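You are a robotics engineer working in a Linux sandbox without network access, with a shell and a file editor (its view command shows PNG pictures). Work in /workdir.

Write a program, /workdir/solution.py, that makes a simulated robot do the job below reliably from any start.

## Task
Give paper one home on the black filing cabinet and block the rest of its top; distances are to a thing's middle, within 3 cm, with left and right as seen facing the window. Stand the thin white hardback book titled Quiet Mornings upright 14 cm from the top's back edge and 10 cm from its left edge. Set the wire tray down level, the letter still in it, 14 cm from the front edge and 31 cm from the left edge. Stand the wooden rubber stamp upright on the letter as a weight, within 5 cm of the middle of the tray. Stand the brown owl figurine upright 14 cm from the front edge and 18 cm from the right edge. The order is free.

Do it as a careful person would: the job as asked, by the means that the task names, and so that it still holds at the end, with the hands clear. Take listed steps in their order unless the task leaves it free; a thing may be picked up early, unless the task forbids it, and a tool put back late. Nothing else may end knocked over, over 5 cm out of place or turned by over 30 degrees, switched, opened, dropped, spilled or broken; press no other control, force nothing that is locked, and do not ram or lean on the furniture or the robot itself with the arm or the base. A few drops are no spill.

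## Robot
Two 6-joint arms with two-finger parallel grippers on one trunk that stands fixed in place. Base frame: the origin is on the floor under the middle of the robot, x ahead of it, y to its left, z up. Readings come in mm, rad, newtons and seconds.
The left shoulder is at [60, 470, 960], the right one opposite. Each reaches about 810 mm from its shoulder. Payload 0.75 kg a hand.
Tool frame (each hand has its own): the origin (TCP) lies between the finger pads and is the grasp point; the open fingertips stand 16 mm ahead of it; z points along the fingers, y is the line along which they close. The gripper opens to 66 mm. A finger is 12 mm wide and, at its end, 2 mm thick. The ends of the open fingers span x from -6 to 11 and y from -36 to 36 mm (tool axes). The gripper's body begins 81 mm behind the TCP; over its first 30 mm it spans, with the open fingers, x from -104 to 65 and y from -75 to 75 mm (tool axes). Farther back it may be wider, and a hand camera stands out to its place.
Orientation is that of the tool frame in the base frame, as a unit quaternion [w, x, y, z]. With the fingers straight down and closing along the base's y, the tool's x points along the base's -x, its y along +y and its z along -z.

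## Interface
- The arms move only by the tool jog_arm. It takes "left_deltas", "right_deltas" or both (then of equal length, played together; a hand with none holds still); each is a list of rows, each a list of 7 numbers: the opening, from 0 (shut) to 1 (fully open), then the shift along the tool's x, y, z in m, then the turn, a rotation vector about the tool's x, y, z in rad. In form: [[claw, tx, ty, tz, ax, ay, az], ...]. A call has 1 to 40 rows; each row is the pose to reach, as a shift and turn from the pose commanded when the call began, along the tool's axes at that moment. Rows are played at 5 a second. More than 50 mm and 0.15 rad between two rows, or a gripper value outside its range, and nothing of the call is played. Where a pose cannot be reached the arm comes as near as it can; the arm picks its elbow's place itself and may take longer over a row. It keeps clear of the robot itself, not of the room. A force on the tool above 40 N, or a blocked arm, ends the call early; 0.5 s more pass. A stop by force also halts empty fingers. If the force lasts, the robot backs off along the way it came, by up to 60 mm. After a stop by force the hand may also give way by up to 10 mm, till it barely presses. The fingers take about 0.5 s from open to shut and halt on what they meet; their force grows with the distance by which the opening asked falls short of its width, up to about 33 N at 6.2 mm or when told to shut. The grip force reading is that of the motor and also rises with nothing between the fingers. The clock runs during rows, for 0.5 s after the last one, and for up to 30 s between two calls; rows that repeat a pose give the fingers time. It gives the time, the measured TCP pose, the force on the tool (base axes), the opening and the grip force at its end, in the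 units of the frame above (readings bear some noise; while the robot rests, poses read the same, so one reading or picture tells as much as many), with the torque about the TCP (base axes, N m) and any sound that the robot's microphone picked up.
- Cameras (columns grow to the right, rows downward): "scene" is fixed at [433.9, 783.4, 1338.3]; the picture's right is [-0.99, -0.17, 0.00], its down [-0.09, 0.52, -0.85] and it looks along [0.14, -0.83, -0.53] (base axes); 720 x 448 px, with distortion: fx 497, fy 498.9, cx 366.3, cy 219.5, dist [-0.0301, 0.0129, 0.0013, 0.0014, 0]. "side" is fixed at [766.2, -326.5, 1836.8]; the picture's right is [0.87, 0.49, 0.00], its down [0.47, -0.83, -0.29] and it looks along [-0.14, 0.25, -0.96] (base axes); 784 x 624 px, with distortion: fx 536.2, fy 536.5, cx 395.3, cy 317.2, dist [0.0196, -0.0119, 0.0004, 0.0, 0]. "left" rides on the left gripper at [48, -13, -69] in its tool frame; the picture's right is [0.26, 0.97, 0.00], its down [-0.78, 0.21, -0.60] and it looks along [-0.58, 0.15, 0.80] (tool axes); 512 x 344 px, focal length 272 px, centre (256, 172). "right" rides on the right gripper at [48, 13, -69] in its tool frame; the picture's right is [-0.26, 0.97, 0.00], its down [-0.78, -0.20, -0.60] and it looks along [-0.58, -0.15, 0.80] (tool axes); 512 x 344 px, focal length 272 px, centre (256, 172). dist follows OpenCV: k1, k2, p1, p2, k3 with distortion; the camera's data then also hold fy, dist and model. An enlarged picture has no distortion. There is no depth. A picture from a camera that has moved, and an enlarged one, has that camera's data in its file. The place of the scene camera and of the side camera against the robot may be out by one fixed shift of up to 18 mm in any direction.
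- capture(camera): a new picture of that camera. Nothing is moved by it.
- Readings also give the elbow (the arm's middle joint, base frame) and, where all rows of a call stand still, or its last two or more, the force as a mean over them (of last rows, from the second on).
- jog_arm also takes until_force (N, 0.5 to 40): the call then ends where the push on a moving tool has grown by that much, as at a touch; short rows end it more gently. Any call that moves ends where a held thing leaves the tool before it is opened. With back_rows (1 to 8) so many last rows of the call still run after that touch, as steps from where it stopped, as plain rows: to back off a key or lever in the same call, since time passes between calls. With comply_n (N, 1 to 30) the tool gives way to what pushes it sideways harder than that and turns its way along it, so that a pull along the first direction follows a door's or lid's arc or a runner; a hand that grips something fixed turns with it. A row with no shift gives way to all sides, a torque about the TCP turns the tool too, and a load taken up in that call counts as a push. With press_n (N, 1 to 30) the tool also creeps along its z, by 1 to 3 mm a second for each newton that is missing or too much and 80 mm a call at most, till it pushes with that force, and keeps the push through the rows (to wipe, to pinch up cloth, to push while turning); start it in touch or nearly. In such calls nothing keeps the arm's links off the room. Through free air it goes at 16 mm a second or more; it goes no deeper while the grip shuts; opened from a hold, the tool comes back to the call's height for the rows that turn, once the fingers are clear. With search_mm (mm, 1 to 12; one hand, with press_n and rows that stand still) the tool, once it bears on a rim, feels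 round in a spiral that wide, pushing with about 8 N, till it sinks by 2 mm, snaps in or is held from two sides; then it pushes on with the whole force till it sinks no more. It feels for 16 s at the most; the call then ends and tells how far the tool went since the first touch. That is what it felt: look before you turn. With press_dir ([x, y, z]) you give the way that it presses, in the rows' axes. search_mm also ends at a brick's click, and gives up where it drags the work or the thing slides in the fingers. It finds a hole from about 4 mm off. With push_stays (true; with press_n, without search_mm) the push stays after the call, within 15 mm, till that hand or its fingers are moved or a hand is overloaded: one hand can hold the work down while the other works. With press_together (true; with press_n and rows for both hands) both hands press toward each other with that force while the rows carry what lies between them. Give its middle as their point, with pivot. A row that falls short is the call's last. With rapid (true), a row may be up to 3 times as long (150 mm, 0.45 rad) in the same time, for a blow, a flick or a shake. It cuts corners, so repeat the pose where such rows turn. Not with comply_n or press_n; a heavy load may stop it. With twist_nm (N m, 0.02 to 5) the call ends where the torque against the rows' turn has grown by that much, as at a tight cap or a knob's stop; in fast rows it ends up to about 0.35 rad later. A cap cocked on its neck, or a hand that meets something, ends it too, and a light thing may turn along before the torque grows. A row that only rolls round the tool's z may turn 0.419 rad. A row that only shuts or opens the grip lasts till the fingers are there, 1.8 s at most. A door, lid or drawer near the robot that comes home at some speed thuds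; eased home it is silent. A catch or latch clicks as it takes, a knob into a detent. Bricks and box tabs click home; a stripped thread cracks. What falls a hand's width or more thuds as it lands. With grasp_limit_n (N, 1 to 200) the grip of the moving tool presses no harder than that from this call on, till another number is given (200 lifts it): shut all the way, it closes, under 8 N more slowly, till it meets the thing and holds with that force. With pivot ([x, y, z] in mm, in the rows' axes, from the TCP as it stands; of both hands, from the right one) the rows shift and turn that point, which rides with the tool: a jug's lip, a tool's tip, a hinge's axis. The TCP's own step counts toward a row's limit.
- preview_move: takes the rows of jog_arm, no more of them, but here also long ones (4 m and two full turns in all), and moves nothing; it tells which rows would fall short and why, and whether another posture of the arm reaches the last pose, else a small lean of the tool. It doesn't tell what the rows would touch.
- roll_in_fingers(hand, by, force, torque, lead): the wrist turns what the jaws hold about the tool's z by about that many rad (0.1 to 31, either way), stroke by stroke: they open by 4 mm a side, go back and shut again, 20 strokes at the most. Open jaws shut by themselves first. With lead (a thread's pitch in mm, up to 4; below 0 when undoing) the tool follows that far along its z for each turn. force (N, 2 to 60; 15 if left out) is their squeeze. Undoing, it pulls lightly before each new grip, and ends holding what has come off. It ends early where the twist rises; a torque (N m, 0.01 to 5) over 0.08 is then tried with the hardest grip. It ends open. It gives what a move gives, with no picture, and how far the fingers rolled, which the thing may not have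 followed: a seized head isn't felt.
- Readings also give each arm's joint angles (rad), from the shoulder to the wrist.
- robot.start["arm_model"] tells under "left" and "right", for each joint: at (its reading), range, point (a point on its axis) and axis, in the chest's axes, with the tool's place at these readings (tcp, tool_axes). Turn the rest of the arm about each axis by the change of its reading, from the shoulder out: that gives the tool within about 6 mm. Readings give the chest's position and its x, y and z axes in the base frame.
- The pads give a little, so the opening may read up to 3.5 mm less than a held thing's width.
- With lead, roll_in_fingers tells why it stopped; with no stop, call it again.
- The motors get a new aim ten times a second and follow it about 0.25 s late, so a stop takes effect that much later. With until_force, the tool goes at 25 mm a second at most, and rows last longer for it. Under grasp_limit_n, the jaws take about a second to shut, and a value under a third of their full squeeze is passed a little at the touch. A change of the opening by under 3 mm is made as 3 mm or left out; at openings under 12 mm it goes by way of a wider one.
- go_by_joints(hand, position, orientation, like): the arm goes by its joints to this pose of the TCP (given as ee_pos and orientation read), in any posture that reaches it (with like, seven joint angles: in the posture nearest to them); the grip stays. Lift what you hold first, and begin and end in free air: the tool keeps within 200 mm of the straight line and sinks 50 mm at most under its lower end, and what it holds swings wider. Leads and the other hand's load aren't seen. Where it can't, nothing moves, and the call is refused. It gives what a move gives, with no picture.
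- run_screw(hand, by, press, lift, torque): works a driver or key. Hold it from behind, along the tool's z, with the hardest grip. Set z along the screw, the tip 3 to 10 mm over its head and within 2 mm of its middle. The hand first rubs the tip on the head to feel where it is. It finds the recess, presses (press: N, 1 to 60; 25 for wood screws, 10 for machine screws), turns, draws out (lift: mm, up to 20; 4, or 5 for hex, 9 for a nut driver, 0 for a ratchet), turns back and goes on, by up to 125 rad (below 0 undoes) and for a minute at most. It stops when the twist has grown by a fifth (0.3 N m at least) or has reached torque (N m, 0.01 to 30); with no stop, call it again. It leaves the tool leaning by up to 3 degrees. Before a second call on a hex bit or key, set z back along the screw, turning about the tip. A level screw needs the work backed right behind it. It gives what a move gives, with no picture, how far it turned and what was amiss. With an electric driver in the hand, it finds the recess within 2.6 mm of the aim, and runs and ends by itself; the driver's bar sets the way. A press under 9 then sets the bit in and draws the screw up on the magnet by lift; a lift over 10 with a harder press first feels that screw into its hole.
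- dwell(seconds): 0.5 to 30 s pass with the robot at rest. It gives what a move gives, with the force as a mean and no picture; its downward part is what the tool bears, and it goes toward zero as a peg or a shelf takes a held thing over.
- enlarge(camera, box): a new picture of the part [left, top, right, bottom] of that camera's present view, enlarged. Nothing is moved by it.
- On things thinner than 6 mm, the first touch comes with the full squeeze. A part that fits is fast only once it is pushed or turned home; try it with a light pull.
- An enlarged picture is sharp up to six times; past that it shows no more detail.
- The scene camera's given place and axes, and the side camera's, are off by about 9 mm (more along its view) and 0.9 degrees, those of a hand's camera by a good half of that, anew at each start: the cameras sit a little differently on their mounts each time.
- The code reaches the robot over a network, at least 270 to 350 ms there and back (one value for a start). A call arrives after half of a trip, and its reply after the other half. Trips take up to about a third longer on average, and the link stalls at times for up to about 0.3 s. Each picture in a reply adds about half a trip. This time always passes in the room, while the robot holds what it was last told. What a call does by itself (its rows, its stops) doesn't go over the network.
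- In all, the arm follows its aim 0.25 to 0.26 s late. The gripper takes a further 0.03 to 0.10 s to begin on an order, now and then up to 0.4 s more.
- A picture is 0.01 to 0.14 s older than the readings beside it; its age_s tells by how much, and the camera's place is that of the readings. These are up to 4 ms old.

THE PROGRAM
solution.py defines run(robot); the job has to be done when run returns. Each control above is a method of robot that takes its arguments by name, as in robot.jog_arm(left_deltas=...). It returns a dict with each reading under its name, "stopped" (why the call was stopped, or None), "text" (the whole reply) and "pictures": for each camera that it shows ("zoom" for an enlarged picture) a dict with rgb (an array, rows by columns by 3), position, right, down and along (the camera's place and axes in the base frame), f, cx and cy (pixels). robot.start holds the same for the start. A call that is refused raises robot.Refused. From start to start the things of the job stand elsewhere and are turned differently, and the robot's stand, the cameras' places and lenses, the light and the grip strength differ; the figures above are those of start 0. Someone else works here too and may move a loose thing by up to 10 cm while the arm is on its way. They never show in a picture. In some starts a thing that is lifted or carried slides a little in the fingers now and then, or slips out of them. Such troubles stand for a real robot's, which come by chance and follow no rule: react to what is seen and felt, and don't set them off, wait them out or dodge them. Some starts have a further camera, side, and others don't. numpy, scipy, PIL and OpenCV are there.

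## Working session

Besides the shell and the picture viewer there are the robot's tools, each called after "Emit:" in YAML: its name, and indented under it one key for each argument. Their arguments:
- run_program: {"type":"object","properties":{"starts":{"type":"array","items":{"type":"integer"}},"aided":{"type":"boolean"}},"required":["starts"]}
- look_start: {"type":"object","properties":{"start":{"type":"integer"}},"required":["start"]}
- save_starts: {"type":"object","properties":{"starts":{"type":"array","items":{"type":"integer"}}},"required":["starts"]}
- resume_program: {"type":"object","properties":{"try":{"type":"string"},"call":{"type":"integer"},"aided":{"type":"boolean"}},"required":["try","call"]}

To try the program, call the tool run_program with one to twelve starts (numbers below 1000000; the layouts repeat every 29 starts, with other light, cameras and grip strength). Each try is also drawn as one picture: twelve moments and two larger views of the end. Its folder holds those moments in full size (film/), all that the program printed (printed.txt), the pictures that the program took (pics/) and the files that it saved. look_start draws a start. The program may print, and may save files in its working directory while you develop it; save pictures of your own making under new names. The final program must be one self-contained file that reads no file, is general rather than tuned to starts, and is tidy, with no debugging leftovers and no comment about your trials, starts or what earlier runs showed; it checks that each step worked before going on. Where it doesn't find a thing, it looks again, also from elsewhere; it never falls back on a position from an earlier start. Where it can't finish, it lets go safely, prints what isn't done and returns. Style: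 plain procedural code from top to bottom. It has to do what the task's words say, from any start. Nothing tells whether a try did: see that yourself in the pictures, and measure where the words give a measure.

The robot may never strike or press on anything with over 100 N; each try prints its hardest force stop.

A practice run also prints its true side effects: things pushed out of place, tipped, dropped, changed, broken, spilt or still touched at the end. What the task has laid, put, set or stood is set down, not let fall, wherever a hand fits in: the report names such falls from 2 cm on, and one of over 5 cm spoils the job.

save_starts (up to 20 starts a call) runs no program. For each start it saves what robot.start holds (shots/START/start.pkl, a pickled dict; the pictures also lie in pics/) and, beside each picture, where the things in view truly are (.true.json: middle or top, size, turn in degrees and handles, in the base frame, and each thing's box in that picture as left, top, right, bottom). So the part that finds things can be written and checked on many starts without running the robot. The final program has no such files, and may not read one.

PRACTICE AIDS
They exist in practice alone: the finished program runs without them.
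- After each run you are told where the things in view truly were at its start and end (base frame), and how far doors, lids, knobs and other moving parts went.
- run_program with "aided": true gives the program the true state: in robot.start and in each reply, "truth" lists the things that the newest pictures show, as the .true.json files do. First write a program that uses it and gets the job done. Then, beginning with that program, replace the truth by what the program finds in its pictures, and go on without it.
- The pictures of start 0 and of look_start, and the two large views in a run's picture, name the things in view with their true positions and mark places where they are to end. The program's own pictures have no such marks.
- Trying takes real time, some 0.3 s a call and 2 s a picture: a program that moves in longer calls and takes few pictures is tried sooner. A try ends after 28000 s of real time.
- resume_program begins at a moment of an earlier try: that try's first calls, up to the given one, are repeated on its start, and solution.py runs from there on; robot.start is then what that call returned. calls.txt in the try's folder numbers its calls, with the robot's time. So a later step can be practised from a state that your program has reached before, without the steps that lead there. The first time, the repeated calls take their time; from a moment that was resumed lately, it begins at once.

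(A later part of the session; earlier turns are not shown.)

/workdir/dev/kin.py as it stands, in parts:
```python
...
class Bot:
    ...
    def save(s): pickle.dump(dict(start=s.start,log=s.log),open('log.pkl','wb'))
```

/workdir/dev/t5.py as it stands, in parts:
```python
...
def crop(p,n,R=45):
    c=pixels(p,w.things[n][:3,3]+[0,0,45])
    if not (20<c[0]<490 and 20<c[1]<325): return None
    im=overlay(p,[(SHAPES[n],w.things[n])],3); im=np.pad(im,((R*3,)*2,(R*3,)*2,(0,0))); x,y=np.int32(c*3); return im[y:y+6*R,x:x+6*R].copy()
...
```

Emit:
run_program:
  starts: [1000,1001,1002,1003,1004,1005,1006,1007,1008,1009,1010,1011]
  aided: false

```text
start 1000: the program ran to its end; ended at 442 s after 177 calls; force stops 0; side effects: none; picture: runs/027_start1000/film.png
truly, at the start (base frame, mm): hardback book middle [733.0, 129.0, 903.0], turned -90.0 degrees; filing cabinet top top [640.0, -45.0, 780.0], turned -90.0 degrees; wire letter tray middle [528.0, -121.0, 818.0], turned -89.0 degrees; rubber stamp middle [437.0, 310.0, 819.0], turned 0.0 degrees; wire letter tray top [528.0, -120.0, 784.0], turned -89.0 degrees; owl figurine middle [718.0, -341.0, 831.0], turned 43.0 degrees; letter middle [525.0, -120.0, 784.0], its own corners [[419.0, -262.0, 784.0], [635.0, -258.0, 784.0], [631.0, 21.0, 785.0], [415.0, 17.0, 784.0]], 100% lying open
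truly, at the end (base frame, mm): hardback book middle [757.0, 241.0, 903.0], turned -72.0 degrees; filing cabinet top top [640.0, -45.0, 780.0], turned -90.0 degrees; wire letter tray middle [527.0, 41.0, 818.0], turned -90.0 degrees; rubber stamp middle [529.0, 41.0, 823.0], turned -19.0 degrees; wire letter tray top [527.0, 41.0, 784.0], turned -90.0 degrees; owl figurine middle [524.0, -255.0, 831.0], turned 57.0 degrees
truly, parts that move: sixth blind slat turns from 0 (shut) to 85 (open) degrees: 0 at the start, 0 to 0 on the way, 0 at the end; fifth blind slat turns from 0 (shut) to 85 (open) degrees: 0 at the start, 0 to 0 on the way, 0 at the end; seventh blind slat turns from 0 (shut) to 85 (open) degrees: 0 at the start, 0 to 0 on the way, 0 at the end; fourth blind slat turns from 0 (shut) to 85 (open) degrees: 0 at the start, 0 to 0 on the way, 0 at the end; eighth blind slat turns from 0 (shut) to 85 (open) degrees: 0 at the start, 0 to 0 on the way, 0 at the end; third blind slat turns from 0 (shut) to 85 (open) degrees: 0 at the start, 0 to 0 on the way, 0 at the end; second blind slat turns from 0 (shut) to 85 (open) degrees: 0 at the start, 0 to 0 on the way, 0 at the end; first blind slat turns from 0 (shut) to 85 (open) degrees: 0 at the start, 0 to 0 on the way, 0 at the end
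All is in place.

start 1001: the program ran to its end; ended at 553 s after 229 calls; force stops 0; side effects: none; picture: runs/027_start1001/film.png
truly, at the start (base frame, mm): hardback book middle [683.0, 129.0, 903.0], turned -90.0 degrees; filing cabinet top top [590.0, -45.0, 780.0], turned -90.0 degrees; wire letter tray middle [457.0, -129.0, 818.0], turned -89.0 degrees; rubber stamp middle [446.0, 227.0, 819.0], turned 58.0 degrees; wire letter tray top [457.0, -128.0, 784.0], turned -89.0 degrees; owl figurine middle [790.0, -384.0, 831.0], turned 113.0 degrees; drinking glass middle [546.0, 746.0, 840.0], turned -90.0 degrees; computer mouse middle [377.0, 669.0, 796.0], turned -106.0 degrees; pad star key middle [405.0, 882.0, 795.0], slid to -0.0 (shut 0.0, open 1.0); pad slash key middle [427.0, 882.0, 795.0], slid to -0.0 (shut 0.0, open 1.0); pad minus key middle [384.0, 881.0, 795.0], slid to -0.0 (shut 0.0, open 1.0); pad plus key middle [362.0, 880.0, 795.0], slid to -0.0 (shut 0.0, open 1.0); power key middle [448.0, 893.0, 795.0], slid to -0.0 (shut 0.0, open 1.0); pad six key middle [404.0, 901.0, 795.0], slid to -0.0 (shut 0.0, open 1.0); pad nine key middle [426.0, 902.0, 795.0], slid to -0.0 (shut 0.0, open 1.0); pad three key middle [383.0, 900.0, 795.0], slid to -0.0 (shut 0.0, open 1.0)
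truly, at the end (base frame, mm): hardback book middle [705.0, 252.0, 903.0], turned -68.0 degrees; filing cabinet top top [590.0, -45.0, 780.0], turned -90.0 degrees; wire letter tray middle [480.0, 42.0, 818.0], turned -90.0 degrees; rubber stamp middle [475.0, 45.0, 823.0], turned 45.0 degrees; wire letter tray top [480.0, 43.0, 784.0], turned -90.0 degrees; owl figurine middle [474.0, -258.0, 831.0], turned 105.0 degrees
truly, parts that move: pad star key slides from 0 (shut) to 1 (open) mm: -0 at the start, -0 to -0 on the way, -0 at the end; pad slash key slides from 0 (shut) to 1 (open) mm: -0 at the start, -0 to -0 on the way, -0 at the end; pad minus key slides from 0 (shut) to 1 (open) mm: -0 at the start, -0 to -0 on the way, -0 at the end; pad plus key slides from 0 (shut) to 1 (open) mm: -0 at the start, -0 to -0 on the way, -0 at the end; power key slides from 0 (shut) to 1 (open) mm: -0 at the start, -0 to -0 on the way, -0 at the end; pad six key slides from 0 (shut) to 1 (open) mm: -0 at the start, -0 to -0 on the way, -0 at the end; pad nine key slides from 0 (shut) to 1 (open) mm: -0 at the start, -0 to -0 on the way, -0 at the end; pad three key slides from 0 (shut) to 1 (open) mm: -0 at the start, -0 to -0 on the way, -0 at the end
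The owl: it was not where it had been seen.
All is in place.

start 1002: the program ran to its end; ended at 483 s after 187 calls; force stops 1, the hardest at 40 N; side effects: none; picture: runs/027_start1002/film.png
truly, at the start (base frame, mm): hardback book middle [683.0, 129.0, 903.0], turned -90.0 degrees; filing cabinet top top [590.0, -45.0, 780.0], turned -90.0 degrees; wire letter tray middle [448.0, -301.0, 818.0], turned -89.0 degrees; rubber stamp middle [365.0, 279.0, 819.0], turned 95.0 degrees; wire letter tray top [448.0, -300.0, 784.0], turned -89.0 degrees; owl figurine middle [801.0, -284.0, 831.0], turned 143.0 degrees; letter middle [445.0, -300.0, 784.0], its own corners [[339.0, -441.0, 784.0], [555.0, -438.0, 784.0], [550.0, -159.0, 785.0], [335.0, -163.0, 784.0]], 100% lying open
truly, at the end (base frame, mm): hardback book middle [706.0, 248.0, 903.0], turned -67.0 degrees; filing cabinet top top [590.0, -45.0, 780.0], turned -90.0 degrees; wire letter tray middle [482.0, 39.0, 818.0], turned -90.0 degrees; rubber stamp middle [479.0, 40.0, 823.0], turned 102.0 degrees; wire letter tray top [481.0, 40.0, 784.0], turned -90.0 degrees; owl figurine middle [475.0, -257.0, 831.0], turned 132.0 degrees
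truly, parts that move: seventh blind slat turns from 0 (shut) to 85 (open) degrees: 0 at the start, 0 to 0 on the way, 0 at the end; eighth blind slat turns from 0 (shut) to 85 (open) degrees: 0 at the start, 0 to 0 on the way, 0 at the end; sixth blind slat turns from 0 (shut) to 85 (open) degrees: 0 at the start, 0 to 0 on the way, 0 at the end; ninth blind slat turns from 0 (shut) to 85 (open) degrees: 0 at the start, 0 to 0 on the way, 0 at the end; fifth blind slat turns from 0 (shut) to 85 (open) degrees: 0 at the start, 0 to 0 on the way, 0 at the end; tenth blind slat turns from 0 (shut) to 85 (open) degrees: 0 at the start, 0 to 0 on the way, 0 at the end; fourth blind slat turns from 0 (shut) to 85 (open) degrees: 0 at the start, 0 to 0 on the way, 0 at the end; third blind slat turns from 0 (shut) to 85 (open) degrees: 0 at the start, 0 to 0 on the way, 0 at the end
All is in place.

start 1003: the program ran to its end; ended at 450 s after 180 calls; force stops 0; side effects: none; picture: runs/027_start1003/film.png
truly, at the start (base frame, mm): hardback book middle [733.0, 179.0, 903.0], turned -90.0 degrees; filing cabinet top top [640.0, 5.0, 780.0], turned -90.0 degrees; wire letter tray middle [520.0, -167.0, 818.0], turned -89.0 degrees; rubber stamp middle [487.0, 348.0, 819.0], turned -106.0 degrees; wire letter tray top [520.0, -166.0, 784.0], turned -89.0 degrees; owl figurine middle [714.0, -278.0, 831.0], turned -140.0 degrees; stylus middle [288.0, 749.0, 781.0], turned -90.0 degrees; small eraser middle [274.0, 740.0, 780.0], turned -88.0 degrees; mouse mat middle [393.0, 742.0, 784.0], turned -90.0 degrees; computer mouse middle [427.0, 719.0, 796.0], turned -106.0 degrees; mouse wheel middle [450.0, 712.0, 803.0], turned to 0.0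 degrees (shut 0.0, open 360.0); memory stick middle [301.0, 827.0, 782.0], turned -86.0 degrees; letter middle [517.0, -166.0, 784.0], its own corners [[411.0, -307.0, 784.0], [627.0, -304.0, 784.0], [623.0, -25.0, 785.0], [407.0, -28.0, 784.0]], 100% lying open; pad plus key middle [412.0, 930.0, 795.0], slid to -0.0 (shut 0.0, open 1.0); pad equals key middle [412.0, 949.0, 795.0], slid to -0.0 (shut 0.0, open 1.0); pad period key middle [411.0, 968.0, 795.0], slid to -0.0 (shut 0.0, open 1.0)
truly, at the end (base frame, mm): hardback book middle [753.0, 298.0, 903.0], turned -71.0 degrees; filing cabinet top top [640.0, 5.0, 780.0], turned -90.0 degrees; wire letter tray middle [529.0, 91.0, 818.0], turned -90.0 degrees; rubber stamp middle [530.0, 87.0, 823.0], turned -103.0 degrees; wire letter tray top [528.0, 92.0, 784.0], turned -90.0 degrees; owl figurine middle [524.0, -202.0, 831.0], turned -149.0 degrees
truly, parts that move: mouse wheel turns from 0 (shut) to 360 (open) degrees: 0 at the start, 0 to 0 on the way, 0 at the end; pad plus key slides from 0 (shut) to 1 (open) mm: -0 at the start, -0 to -0 on the way, -0 at the end; pad equals key slides from 0 (shut) to 1 (open) mm: -0 at the start, -0 to -0 on the way, -0 at the end; pad period key slides from 0 (shut) to 1 (open) mm: -0 at the start, -0 to -0 on the way, -0 at the end; sixth blind slat turns from 0 (shut) to 85 (open) degrees: 0 at the start, 0 to 0 on the way, 0 at the end; fifth blind slat turns from 0 (shut) to 85 (open) degrees: 0 at the start, 0 to 0 on the way, 0 at the end; seventh blind slat turns from 0 (shut) to 85 (open) degrees: 0 at the start, 0 to 0 on the way, 0 at the end; third blind slat turns from 0 (shut) to 85 (open) degrees: 0 at the start, 0 to 0 on the way, 0 at the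 end
All is in place.

start 1004: the program ran to its end; ended at 558 s after 221 calls; force stops 0; side effects: none; picture: runs/027_start1004/film.png
truly, at the start (base frame, mm): hardback book middle [683.0, 179.0, 903.0], turned -90.0 degrees; filing cabinet top top [590.0, 5.0, 780.0], turned -90.0 degrees; wire letter tray middle [425.0, -235.0, 818.0], turned -89.0 degrees; rubber stamp middle [595.0, 360.0, 819.0], turned -100.0 degrees; wire letter tray top [425.0, -234.0, 784.0], turned -89.0 degrees; owl figurine middle [692.0, -330.0, 831.0], turned -166.0 degrees; letter middle [422.0, -234.0, 784.0], its own corners [[316.0, -375.0, 784.0], [532.0, -372.0, 784.0], [528.0, -93.0, 785.0], [312.0, -96.0, 784.0]], 100% lying open
truly, at the end (base frame, mm): hardback book middle [708.0, 303.0, 903.0], turned -71.0 degrees; filing cabinet top top [590.0, 5.0, 780.0], turned -90.0 degrees; wire letter tray middle [477.0, 95.0, 818.0], turned -90.0 degrees; rubber stamp middle [477.0, 94.0, 823.0], turned -107.0 degrees; wire letter tray top [477.0, 95.0, 784.0], turned -90.0 degrees; owl figurine middle [475.0, -207.0, 831.0], turned -167.0 degrees
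truly, parts that move: eighth blind slat turns from 0 (shut) to 85 (open) degrees: 0 at the start, 0 to 0 on the way, 0 at the end; seventh blind slat turns from 0 (shut) to 85 (open) degrees: 0 at the start, 0 to 0 on the way, 0 at the end; ninth blind slat turns from 0 (shut) to 85 (open) degrees: 0 at the start, 0 to 0 on the way, 0 at the end; sixth blind slat turns from 0 (shut) to 85 (open) degrees: 0 at the start, 0 to 0 on the way, 0 at the end; fifth blind slat turns from 0 (shut) to 85 (open) degrees: 0 at the start, 0 to 0 on the way, 0 at the end; fourth blind slat turns from 0 (shut) to 85 (open) degrees: 0 at the start, 0 to 0 on the way, 0 at the end; third blind slat turns from 0 (shut) to 85 (open) degrees: 0 at the start, 0 to 0 on the way, 0 at the end; second blind slat turns from 0 (shut) to 85 (open) degrees: 0 at the start, 0 to 0 on the way, 0 at the end
All is in place.

start 1005: the program ran to its end; ended at 468 s after 185 calls; force stops 1, the hardest at 40 N; side effects: none; picture: runs/027_start1005/film.png
truly, at the start (base frame, mm): hardback book middle [683.0, 129.0, 903.0], turned -90.0 degrees; filing cabinet top top [590.0, -45.0, 780.0], turned -90.0 degrees; wire letter tray middle [485.0, -222.0, 818.0], turned -89.0 degrees; rubber stamp middle [383.0, 329.0, 819.0], turned -159.0 degrees; wire letter tray top [485.0, -221.0, 784.0], turned -89.0 degrees; owl figurine middle [764.0, -391.0, 831.0], turned 135.0 degrees; letter middle [482.0, -221.0, 784.0], its own corners [[376.0, -362.0, 784.0], [592.0, -359.0, 784.0], [588.0, -80.0, 785.0], [372.0, -83.0, 784.0]], 100% lying open
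truly, at the end (base frame, mm): hardback book middle [711.0, 244.0, 903.0], turned -70.0 degrees; filing cabinet top top [590.0, -45.0, 780.0], turned -90.0 degrees; wire letter tray middle [477.0, 42.0, 818.0], turned -90.0 degrees; rubber stamp middle [477.0, 40.0, 823.0], turned -154.0 degrees; wire letter tray top [477.0, 42.0, 784.0], turned -90.0 degrees; owl figurine middle [474.0, -257.0, 831.0], turned 134.0 degrees
truly, parts that move: seventh blind slat turns from 0 (shut) to 85 (open) degrees: 0 at the start, 0 to 0 on the way, 0 at the end; eighth blind slat turns from 0 (shut) to 85 (open) degrees: 0 at the start, 0 to 0 on the way, 0 at the end; sixth blind slat turns from 0 (shut) to 85 (open) degrees: 0 at the start, 0 to 0 on the way, 0 at the end; ninth blind slat turns from 0 (shut) to 85 (open) degrees: 0 at the start, 0 to 0 on the way, 0 at the end; fifth blind slat turns from 0 (shut) to 85 (open) degrees: 0 at the start, 0 to 0 on the way, 0 at the end; fourth blind slat turns from 0 (shut) to 85 (open) degrees: 0 at the start, 0 to 0 on the way, 0 at the end; third blind slat turns from 0 (shut) to 85 (open) degrees: 0 at the start, 0 to 0 on the way, 0 at the end; tenth blind slat turns from 0 (shut) to 85 (open) degrees: 0 at the start, 0 to 0 on the way, 0 at the end
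All is in place.

start 1006: the program ran to its end; ended at 532 s after 212 calls; force stops 0; side effects: none; picture: runs/027_start1006/film.png
truly, at the start (base frame, mm): hardback book middle [683.0, 179.0, 903.0], turned -90.0 degrees; filing cabinet top top [590.0, 5.0, 780.0], turned -90.0 degrees; wire letter tray middle [447.0, -59.0, 818.0], turned -89.0 degrees; rubber stamp middle [419.0, 239.0, 819.0], turned 165.0 degrees; wire letter tray top [447.0, -58.0, 784.0], turned -89.0 degrees; owl figurine middle [663.0, -191.0, 831.0], turned 168.0 degrees; letter middle [444.0, -58.0, 784.0], its own corners [[338.0, -199.0, 784.0], [554.0, -196.0, 784.0], [550.0, 83.0, 785.0], [334.0, 80.0, 784.0]], 100% lying open
truly, at the end (base frame, mm): hardback book middle [711.0, 299.0, 903.0], turned -71.0 degrees; filing cabinet top top [590.0, 5.0, 780.0], turned -90.0 degrees; wire letter tray middle [479.0, 90.0, 818.0], turned -90.0 degrees; rubber stamp middle [480.0, 87.0, 823.0], turned 156.0 degrees; wire letter tray top [479.0, 90.0, 784.0], turned -90.0 degrees; owl figurine middle [477.0, -209.0, 831.0], turned 175.0 degrees
truly, parts that move: seventh blind slat turns from 0 (shut) to 85 (open) degrees: 0 at the start, 0 to 0 on the way, 0 at the end; eighth blind slat turns from 0 (shut) to 85 (open) degrees: 0 at the start, 0 to 0 on the way, 0 at the end; sixth blind slat turns from 0 (shut) to 85 (open) degrees: 0 at the start, 0 to 0 on the way, 0 at the end; ninth blind slat turns from 0 (shut) to 85 (open) degrees: 0 at the start, 0 to 0 on the way, 0 at the end; fifth blind slat turns from 0 (shut) to 85 (open) degrees: 0 at the start, 0 to 0 on the way, 0 at the end; fourth blind slat turns from 0 (shut) to 85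 (open) degrees: 0 at the start, 0 to 0 on the way, 0 at the end; third blind slat turns from 0 (shut) to 85 (open) degrees: 0 at the start, 0 to 0 on the way, 0 at the end; second blind slat turns from 0 (shut) to 85 (open) degrees: 0 at the start, 0 to 0 on the way, 0 at the end
All is in place.

start 1007: the program ran to its end; ended at 514 s after 208 calls; force stops 0; side effects: none; picture: runs/027_start1007/film.png
truly, at the start (base frame, mm): hardback book middle [683.0, 179.0, 903.0], turned -90.0 degrees; filing cabinet top top [590.0, 5.0, 780.0], turned -90.0 degrees; wire letter tray middle [475.0, -103.0, 818.0], turned -89.0 degrees; rubber stamp middle [385.0, 314.0, 819.0], turned -140.0 degrees; wire letter tray top [475.0, -102.0, 784.0], turned -89.0 degrees; owl figurine middle [678.0, -312.0, 831.0], turned -93.0 degrees; letter middle [472.0, -102.0, 784.0], its own corners [[366.0, -243.0, 784.0], [582.0, -240.0, 784.0], [578.0, 39.0, 785.0], [362.0, 36.0, 784.0]], 100% lying open
truly, at the end (base frame, mm): hardback book middle [709.0, 297.0, 903.0], turned -70.0 degrees; filing cabinet top top [590.0, 5.0, 780.0], turned -90.0 degrees; wire letter tray middle [479.0, 90.0, 818.0], turned -90.0 degrees; rubber stamp middle [477.0, 88.0, 823.0], turned -130.0 degrees; wire letter tray top [478.0, 91.0, 784.0], turned -90.0 degrees; owl figurine middle [476.0, -207.0, 831.0], turned -97.0 degrees
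truly, parts that move: seventh blind slat turns from 0 (shut) to 85 (open) degrees: 0 at the start, 0 to 0 on the way, 0 at the end; eighth blind slat turns from 0 (shut) to 85 (open) degrees: 0 at the start, 0 to 0 on the way, 0 at the end; sixth blind slat turns from 0 (shut) to 85 (open) degrees: 0 at the start, 0 to 0 on the way, 0 at the end; ninth blind slat turns from 0 (shut) to 85 (open) degrees: 0 at the start, 0 to 0 on the way, 0 at the end; fifth blind slat turns from 0 (shut) to 85 (open) degrees: 0 at the start, 0 to 0 on the way, 0 at the end; fourth blind slat turns from 0 (shut) to 85 (open) degrees: 0 at the start, 0 to 0 on the way, 0 at the end; third blind slat turns from 0 (shut) to 85 (open) degrees: 0 at the start, 0 to 0 on the way, 0 at the end; tenth blind slat turns from 0 (shut) to 85 (open) degrees: 0 at the start, 0 to 0 on the way, 0 at the end
All is in place.

start 1008: the program ran to its end; ended at 452 s after 181 calls; force stops 0; side effects: none; picture: runs/027_start1008/film.png
truly, at the start (base frame, mm): hardback book middle [683.0, 179.0, 903.0], turned -90.0 degrees; filing cabinet top top [590.0, 5.0, 780.0], turned -90.0 degrees; wire letter tray middle [440.0, -192.0, 818.0], turned -89.0 degrees; rubber stamp middle [432.0, 387.0, 819.0], turned -178.0 degrees; wire letter tray top [440.0, -191.0, 784.0], turned -89.0 degrees; owl figurine middle [763.0, -300.0, 831.0], turned -38.0 degrees; letter middle [437.0, -191.0, 784.0], its own corners [[331.0, -332.0, 784.0], [547.0, -329.0, 784.0], [543.0, -50.0, 785.0], [327.0, -53.0, 784.0]], 100% lying open
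truly, at the end (base frame, mm): hardback book middle [708.0, 297.0, 903.0], turned -70.0 degrees; filing cabinet top top [590.0, 5.0, 780.0], turned -90.0 degrees; wire letter tray middle [472.0, 91.0, 818.0], turned -90.0 degrees; rubber stamp middle [472.0, 92.0, 823.0], turned 175.0 degrees; wire letter tray top [471.0, 91.0, 784.0], turned -90.0 degrees; owl figurine middle [474.0, -207.0, 831.0], turned -40.0 degrees
truly, parts that move: seventh blind slat turns from 0 (shut) to 85 (open) degrees: 0 at the start, 0 to 0 on the way, 0 at the end; eighth blind slat turns from 0 (shut) to 85 (open) degrees: 0 at the start, 0 to 0 on the way, 0 at the end; sixth blind slat turns from 0 (shut) to 85 (open) degrees: 0 at the start, 0 to 0 on the way, 0 at the end; ninth blind slat turns from 0 (shut) to 85 (open) degrees: 0 at the start, 0 to 0 on the way, 0 at the end; fifth blind slat turns from 0 (shut) to 85 (open) degrees: 0 at the start, 0 to 0 on the way, 0 at the end; fourth blind slat turns from 0 (shut) to 85 (open) degrees: 0 at the start, 0 to 0 on the way, 0 at the end; third blind slat turns from 0 (shut) to 85 (open) degrees: 0 at the start, 0 to 0 on the way, 0 at the end; tenth blind slat turns from 0 (shut) to 85 (open) degrees: 0 at the start, 0 to 0 on the way, 0 at the end
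All is in place.

start 1009: the program ran to its end; ended at 474 s after 182 calls; force stops 0; side effects: none; picture: runs/027_start1009/film.png
truly, at the start (base frame, mm): hardback book middle [683.0, 179.0, 903.0], turned -90.0 degrees; filing cabinet top top [590.0, 5.0, 780.0], turned -90.0 degrees; wire letter tray middle [451.0, -265.0, 818.0], turned -89.0 degrees; rubber stamp middle [373.0, 366.0, 819.0], turned 25.0 degrees; wire letter tray top [451.0, -264.0, 784.0], turned -89.0 degrees; owl figurine middle [647.0, -235.0, 831.0], turned -100.0 degrees; mouse wheel middle [400.0, 712.0, 803.0], turned to 0.0 degrees (shut 0.0, open 360.0); computer mouse middle [377.0, 719.0, 796.0], turned -106.0 degrees; mouse mat middle [343.0, 742.0, 784.0], turned -90.0 degrees; stylus middle [238.0, 749.0, 781.0], turned -90.0 degrees; small eraser middle [224.0, 740.0, 780.0], turned -88.0 degrees; memory stick middle [251.0, 827.0, 782.0], turned -86.0 degrees; drinking glass middle [546.0, 796.0, 840.0], turned -90.0 degrees; letter middle [448.0, -264.0, 784.0], its own corners [[342.0, -405.0, 784.0], [558.0, -402.0, 784.0], [554.0, -123.0, 785.0], [338.0, -126.0, 784.0]], 100% lying open; pad plus key middle [362.0, 930.0, 795.0], slid to -0.0 (shut 0.0, open 1.0); pad minus key middle [384.0, 931.0, 795.0], slid to -0.0 (shut 0.0, open 1.0)
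truly, at the end (base frame, mm): hardback book middle [707.0, 300.0, 903.0], turned -70.0 degrees; filing cabinet top top [590.0, 5.0, 780.0], turned -90.0 degrees; wire letter tray middle [478.0, 90.0, 818.0], turned -90.0 degrees; rubber stamp middle [480.0, 91.0, 823.0], turned 22.0 degrees; wire letter tray top [478.0, 90.0, 784.0], turned -90.0 degrees; owl figurine middle [479.0, -213.0, 831.0], turned -88.0 degrees
truly, parts that move: mouse wheel turns from 0 (shut) to 360 (open) degrees: 0 at the start, 0 to 0 on the way, 0 at the end; pad plus key slides from 0 (shut) to 1 (open) mm: -0 at the start, -0 to -0 on the way, -0 at the end; pad minus key slides from 0 (shut) to 1 (open) mm: -0 at the start, -0 to -0 on the way, -0 at the end; seventh blind slat turns from 0 (shut) to 85 (open) degrees: 0 at the start, 0 to 0 on the way, 0 at the end; eighth blind slat turns from 0 (shut) to 85 (open) degrees: 0 at the start, 0 to 0 on the way, 0 at the end; sixth blind slat turns from 0 (shut) to 85 (open) degrees: 0 at the start, 0 to 0 on the way, 0 at the end; ninth blind slat turns from 0 (shut) to 85 (open) degrees: 0 at the start, 0 to 0 on the way, 0 at the end; fifth blind slat turns from 0 (shut) to 85 (open) degrees: 0 at the start, 0 to 0 on the way, 0 at the end
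All is in place.

start 1010: the program ran to its end; ended at 553 s after 213 calls; force stops 0; side effects: none; picture: runs/027_start1010/film.png
truly, at the start (base frame, mm): hardback book middle [683.0, 129.0, 903.0], turned -90.0 degrees; filing cabinet top top [590.0, -45.0, 780.0], turned -90.0 degrees; wire letter tray middle [441.0, -314.0, 818.0], turned -89.0 degrees; rubber stamp middle [547.0, 265.0, 819.0], turned -133.0 degrees; wire letter tray top [441.0, -313.0, 784.0], turned -89.0 degrees; owl figurine middle [741.0, -280.0, 831.0], turned 97.0 degrees; letter middle [438.0, -313.0, 784.0], its own corners [[332.0, -454.0, 784.0], [548.0, -451.0, 784.0], [543.0, -172.0, 785.0], [328.0, -176.0, 784.0]], 100% lying open
truly, at the end (base frame, mm): hardback book middle [704.0, 247.0, 903.0], turned -67.0 degrees; filing cabinet top top [590.0, -45.0, 780.0], turned -90.0 degrees; wire letter tray middle [480.0, 39.0, 818.0], turned -90.0 degrees; rubber stamp middle [476.0, 40.0, 823.0], turned -131.0 degrees; wire letter tray top [480.0, 40.0, 784.0], turned -90.0 degrees; owl figurine middle [473.0, -257.0, 831.0], turned 108.0 degrees
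truly, parts that move: seventh blind slat turns from 0 (shut) to 85 (open) degrees: 0 at the start, 0 to 0 on the way, 0 at the end; eighth blind slat turns from 0 (shut) to 85 (open) degrees: 0 at the start, 0 to 0 on the way, 0 at the end; sixth blind slat turns from 0 (shut) to 85 (open) degrees: 0 at the start, 0 to 0 on the way, 0 at the end; ninth blind slat turns from 0 (shut) to 85 (open) degrees: 0 at the start, 0 to 0 on the way, 0 at the end; fifth blind slat turns from 0 (shut) to 85 (open) degrees: 0 at the start, 0 to 0 on the way, 0 at the end; tenth blind slat turns from 0 (shut) to 85 (open) degrees: 0 at the start, 0 to 0 on the way, 0 at the end; fourth blind slat turns from 0 (shut) to 85 (open) degrees: 0 at the start, 0 to 0 on the way, 0 at the end; third blind slat turns from 0 (shut) to 85 (open) degrees: 0 at the start, 0 to 0 on the way, 0 at the end
All is in place.

start 1011: the program ran to its end; ended at 620 s after 240 calls; force stops 1, the hardest at 40 N; side effects: none; picture: runs/027_start1011/film.png
truly, at the start (base frame, mm): hardback book middle [733.0, 129.0, 903.0], turned -90.0 degrees; filing cabinet top top [640.0, -45.0, 780.0], turned -90.0 degrees; wire letter tray middle [494.0, -136.0, 818.0], turned -89.0 degrees; rubber stamp middle [591.0, 219.0, 819.0], turned 95.0 degrees; wire letter tray top [494.0, -135.0, 784.0], turned -89.0 degrees; owl figurine middle [735.0, -365.0, 831.0], turned 0.0 degrees; letter middle [491.0, -135.0, 784.0], its own corners [[385.0, -276.0, 784.0], [601.0, -273.0, 784.0], [597.0, 6.0, 785.0], [381.0, 2.0, 784.0]], 100% lying open
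truly, at the end (base frame, mm): hardback book middle [755.0, 249.0, 903.0], turned -71.0 degrees; filing cabinet top top [640.0, -45.0, 780.0], turned -90.0 degrees; wire letter tray middle [532.0, 39.0, 818.0], turned -90.0 degrees; rubber stamp middle [531.0, 39.0, 823.0], turned 100.0 degrees; wire letter tray top [531.0, 40.0, 784.0], turned -90.0 degrees; owl figurine middle [527.0, -258.0, 831.0], turned -7.0 degrees
truly, parts that move: sixth blind slat turns from 0 (shut) to 85 (open) degrees: 0 at the start, 0 to 0 on the way, 0 at the end; fifth blind slat turns from 0 (shut) to 85 (open) degrees: 0 at the start, 0 to 0 on the way, 0 at the end; seventh blind slat turns from 0 (shut) to 85 (open) degrees: 0 at the start, 0 to 0 on the way, 0 at the end; fourth blind slat turns from 0 (shut) to 85 (open) degrees: 0 at the start, 0 to 0 on the way, 0 at the end; eighth blind slat turns from 0 (shut) to 85 (open) degrees: 0 at the start, 0 to 0 on the way, 0 at the end; third blind slat turns from 0 (shut) to 85 (open) degrees: 0 at the start, 0 to 0 on the way, 0 at the end; upper file drawer slides from 0 (shut) to 360 (open) mm: 0 at the start, 0 to 0 on the way, 0 at the end; first blind slat turns from 0 (shut) to 85 (open) degrees: 0 at the start, 0 to 0 on the way, 0 at the end
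The owl: it was not where it had been seen.
All is in place.
```

```bash
cd /workdir; ls runs/027_start1000 runs/027_start1000/film; python - <<'E'
import numpy as np
R={1000:((640,-45),(757,241),(527,41),(529,41),(524,-255)),1001:((590,-45),(705,252),(480,42),(475,45),(474,-258)),
1002:((590,-45),(706,248),(482,39),(479,40),(475,-257)),1003:((640,5),(753,298),(529,91),(530,87),(524,-202)),
1004:((590,5),(708,303),(477,95),(477,94),(475,-207)),1005:((590,-45),(711,244),(477,42),(477,40),(474,-257)),
1006:((590,5),(711,299),(479,90),(480,87),(477,-209)),1007:((590,5),(709,297),(479,90),(477,88),(476,-207)),
1008:((590,5),(708,297),(472,91),(472,92),(474,-207)),1009:((590,5),(707,300),(478,90),(480,91),(479,-213)),
1010:((590,-45),(704,247),(480,39),(476,40),(473,-257)),1011:((640,-45),(755,249),(532,39),(531,39),(527,-258))}
for k,v in R.items():
    c,b,t,s,o=map(np.array,v)
    print(k,*['%4.1f'%np.hypot(*d) for d in (b-c-(115,295),t-c-(-115,85),s-t,o-c-(-115,-215))])
E
```

```text
runs/027_start1000:
calls.txt
film
film.png
pics
printed.txt
solution.py

runs/027_start1000/film:
00_0s.png
01_17s.png
02_36s.png
03_93s.png
04_113s.png
05_139s.png
06_173s.png
07_206s.png
08_251s.png
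09_317s.png
10_377s.png
11_442s.png
1000  9.2  2.2  2.0  5.1
1001  2.0  5.4  5.8  2.2
1002  2.2  7.1  3.2  3.0
1003  2.8  4.1  4.1  8.1
1004  4.2  5.4  1.0  3.0
1005  8.5  2.8  2.0  3.2
1006  6.1  4.0  3.2  2.2
1007  5.0  4.0  2.8  3.2
1008  4.2  3.2  1.0  3.2
1009  2.0  3.0  2.2  5.0
1010  3.2  5.1  4.1  3.6
1011  1.0  7.1  1.0  2.8
```

View /workdir/runs/027_start1001/film.png

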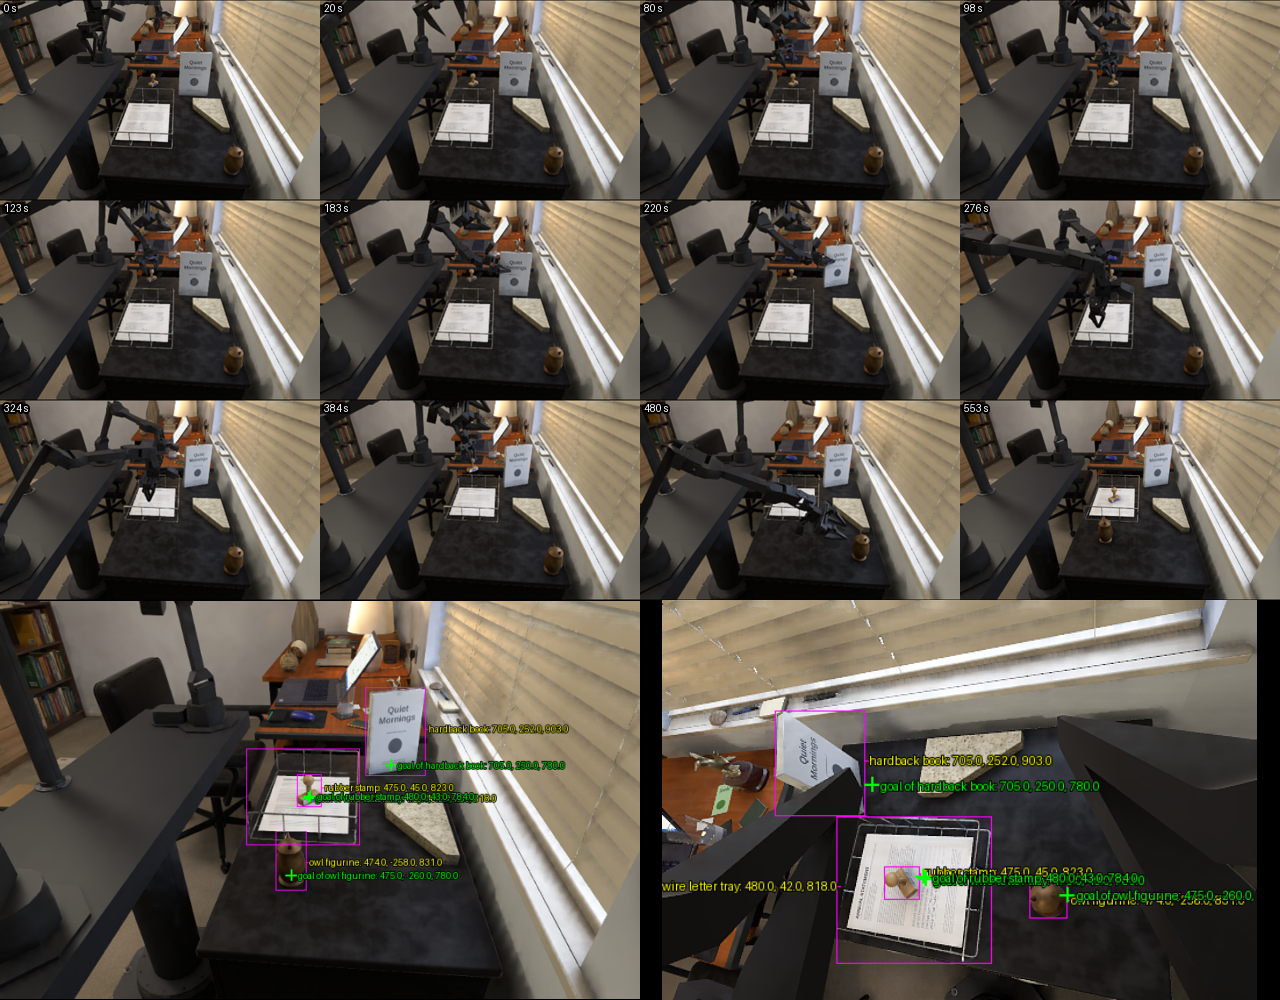

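```bash
cd /workdir; cat > dev/ends.py <<'E'
import sys,glob
from PIL import Image, ImageDraw
rs=sorted(glob.glob('/workdir/runs/'+sys.argv[1]))
W,H=480,300
M=Image.new('RGB',(W*4,H*((len(rs)+3)//4)))
for k,r in enumerate(rs):
    f=Image.open(r+'/film.png'); im=f.crop((0,600,640,1000)).resize((W,H))
    f=sorted(glob.glob(r+'/film/11_*'))[0]; im=Image.open(f).convert('RGB').resize((W,H),Image.LANCZOS)
    ImageDraw.Draw(im).text((4,4),r.split('/')[-1],fill='yellow'); M.paste(im,(W*(k%4),H*(k//4)))
M.save('/workdir/view/a.png')
E
python dev/ends.py '027_*'; grep -il "stop" runs/027_*/calls.txt; head -c 600 runs/027_start1002/calls.txt
```

```text
1 2.7 s jog_arm
2 6.2 s jog_arm
3 6.7 s capture
4 7.2 s capture
5 11.1 s jog_arm
6 11.4 s capture
7 12.0 s capture
8 17.1 s jog_arm
9 17.4 s capture
10 17.9 s capture
11 22.9 s jog_arm
12 23.3 s capture
13 23.8 s capture
14 27.1 s jog_arm
15 27.4 s capture
16 27.9 s capture
17 31.5 s jog_arm
18 31.9 s capture
19 32.4 s capture
20 35.9 s jog_arm
21 36.2 s capture
22 36.7 s capture
23 41.1 s jog_arm
24 41.5 s capture
25 42.0 s capture
26 81.0 s jog_arm
27 85.0 s jog_arm
28 85.4 s capture
29 90.7 s jog_arm
30 93.0 s jog_arm
31 93.3 s capture
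32 95.2 s jog_arm
33 97.7 s jog_arm
34 99.3 s jog_arm
3
```

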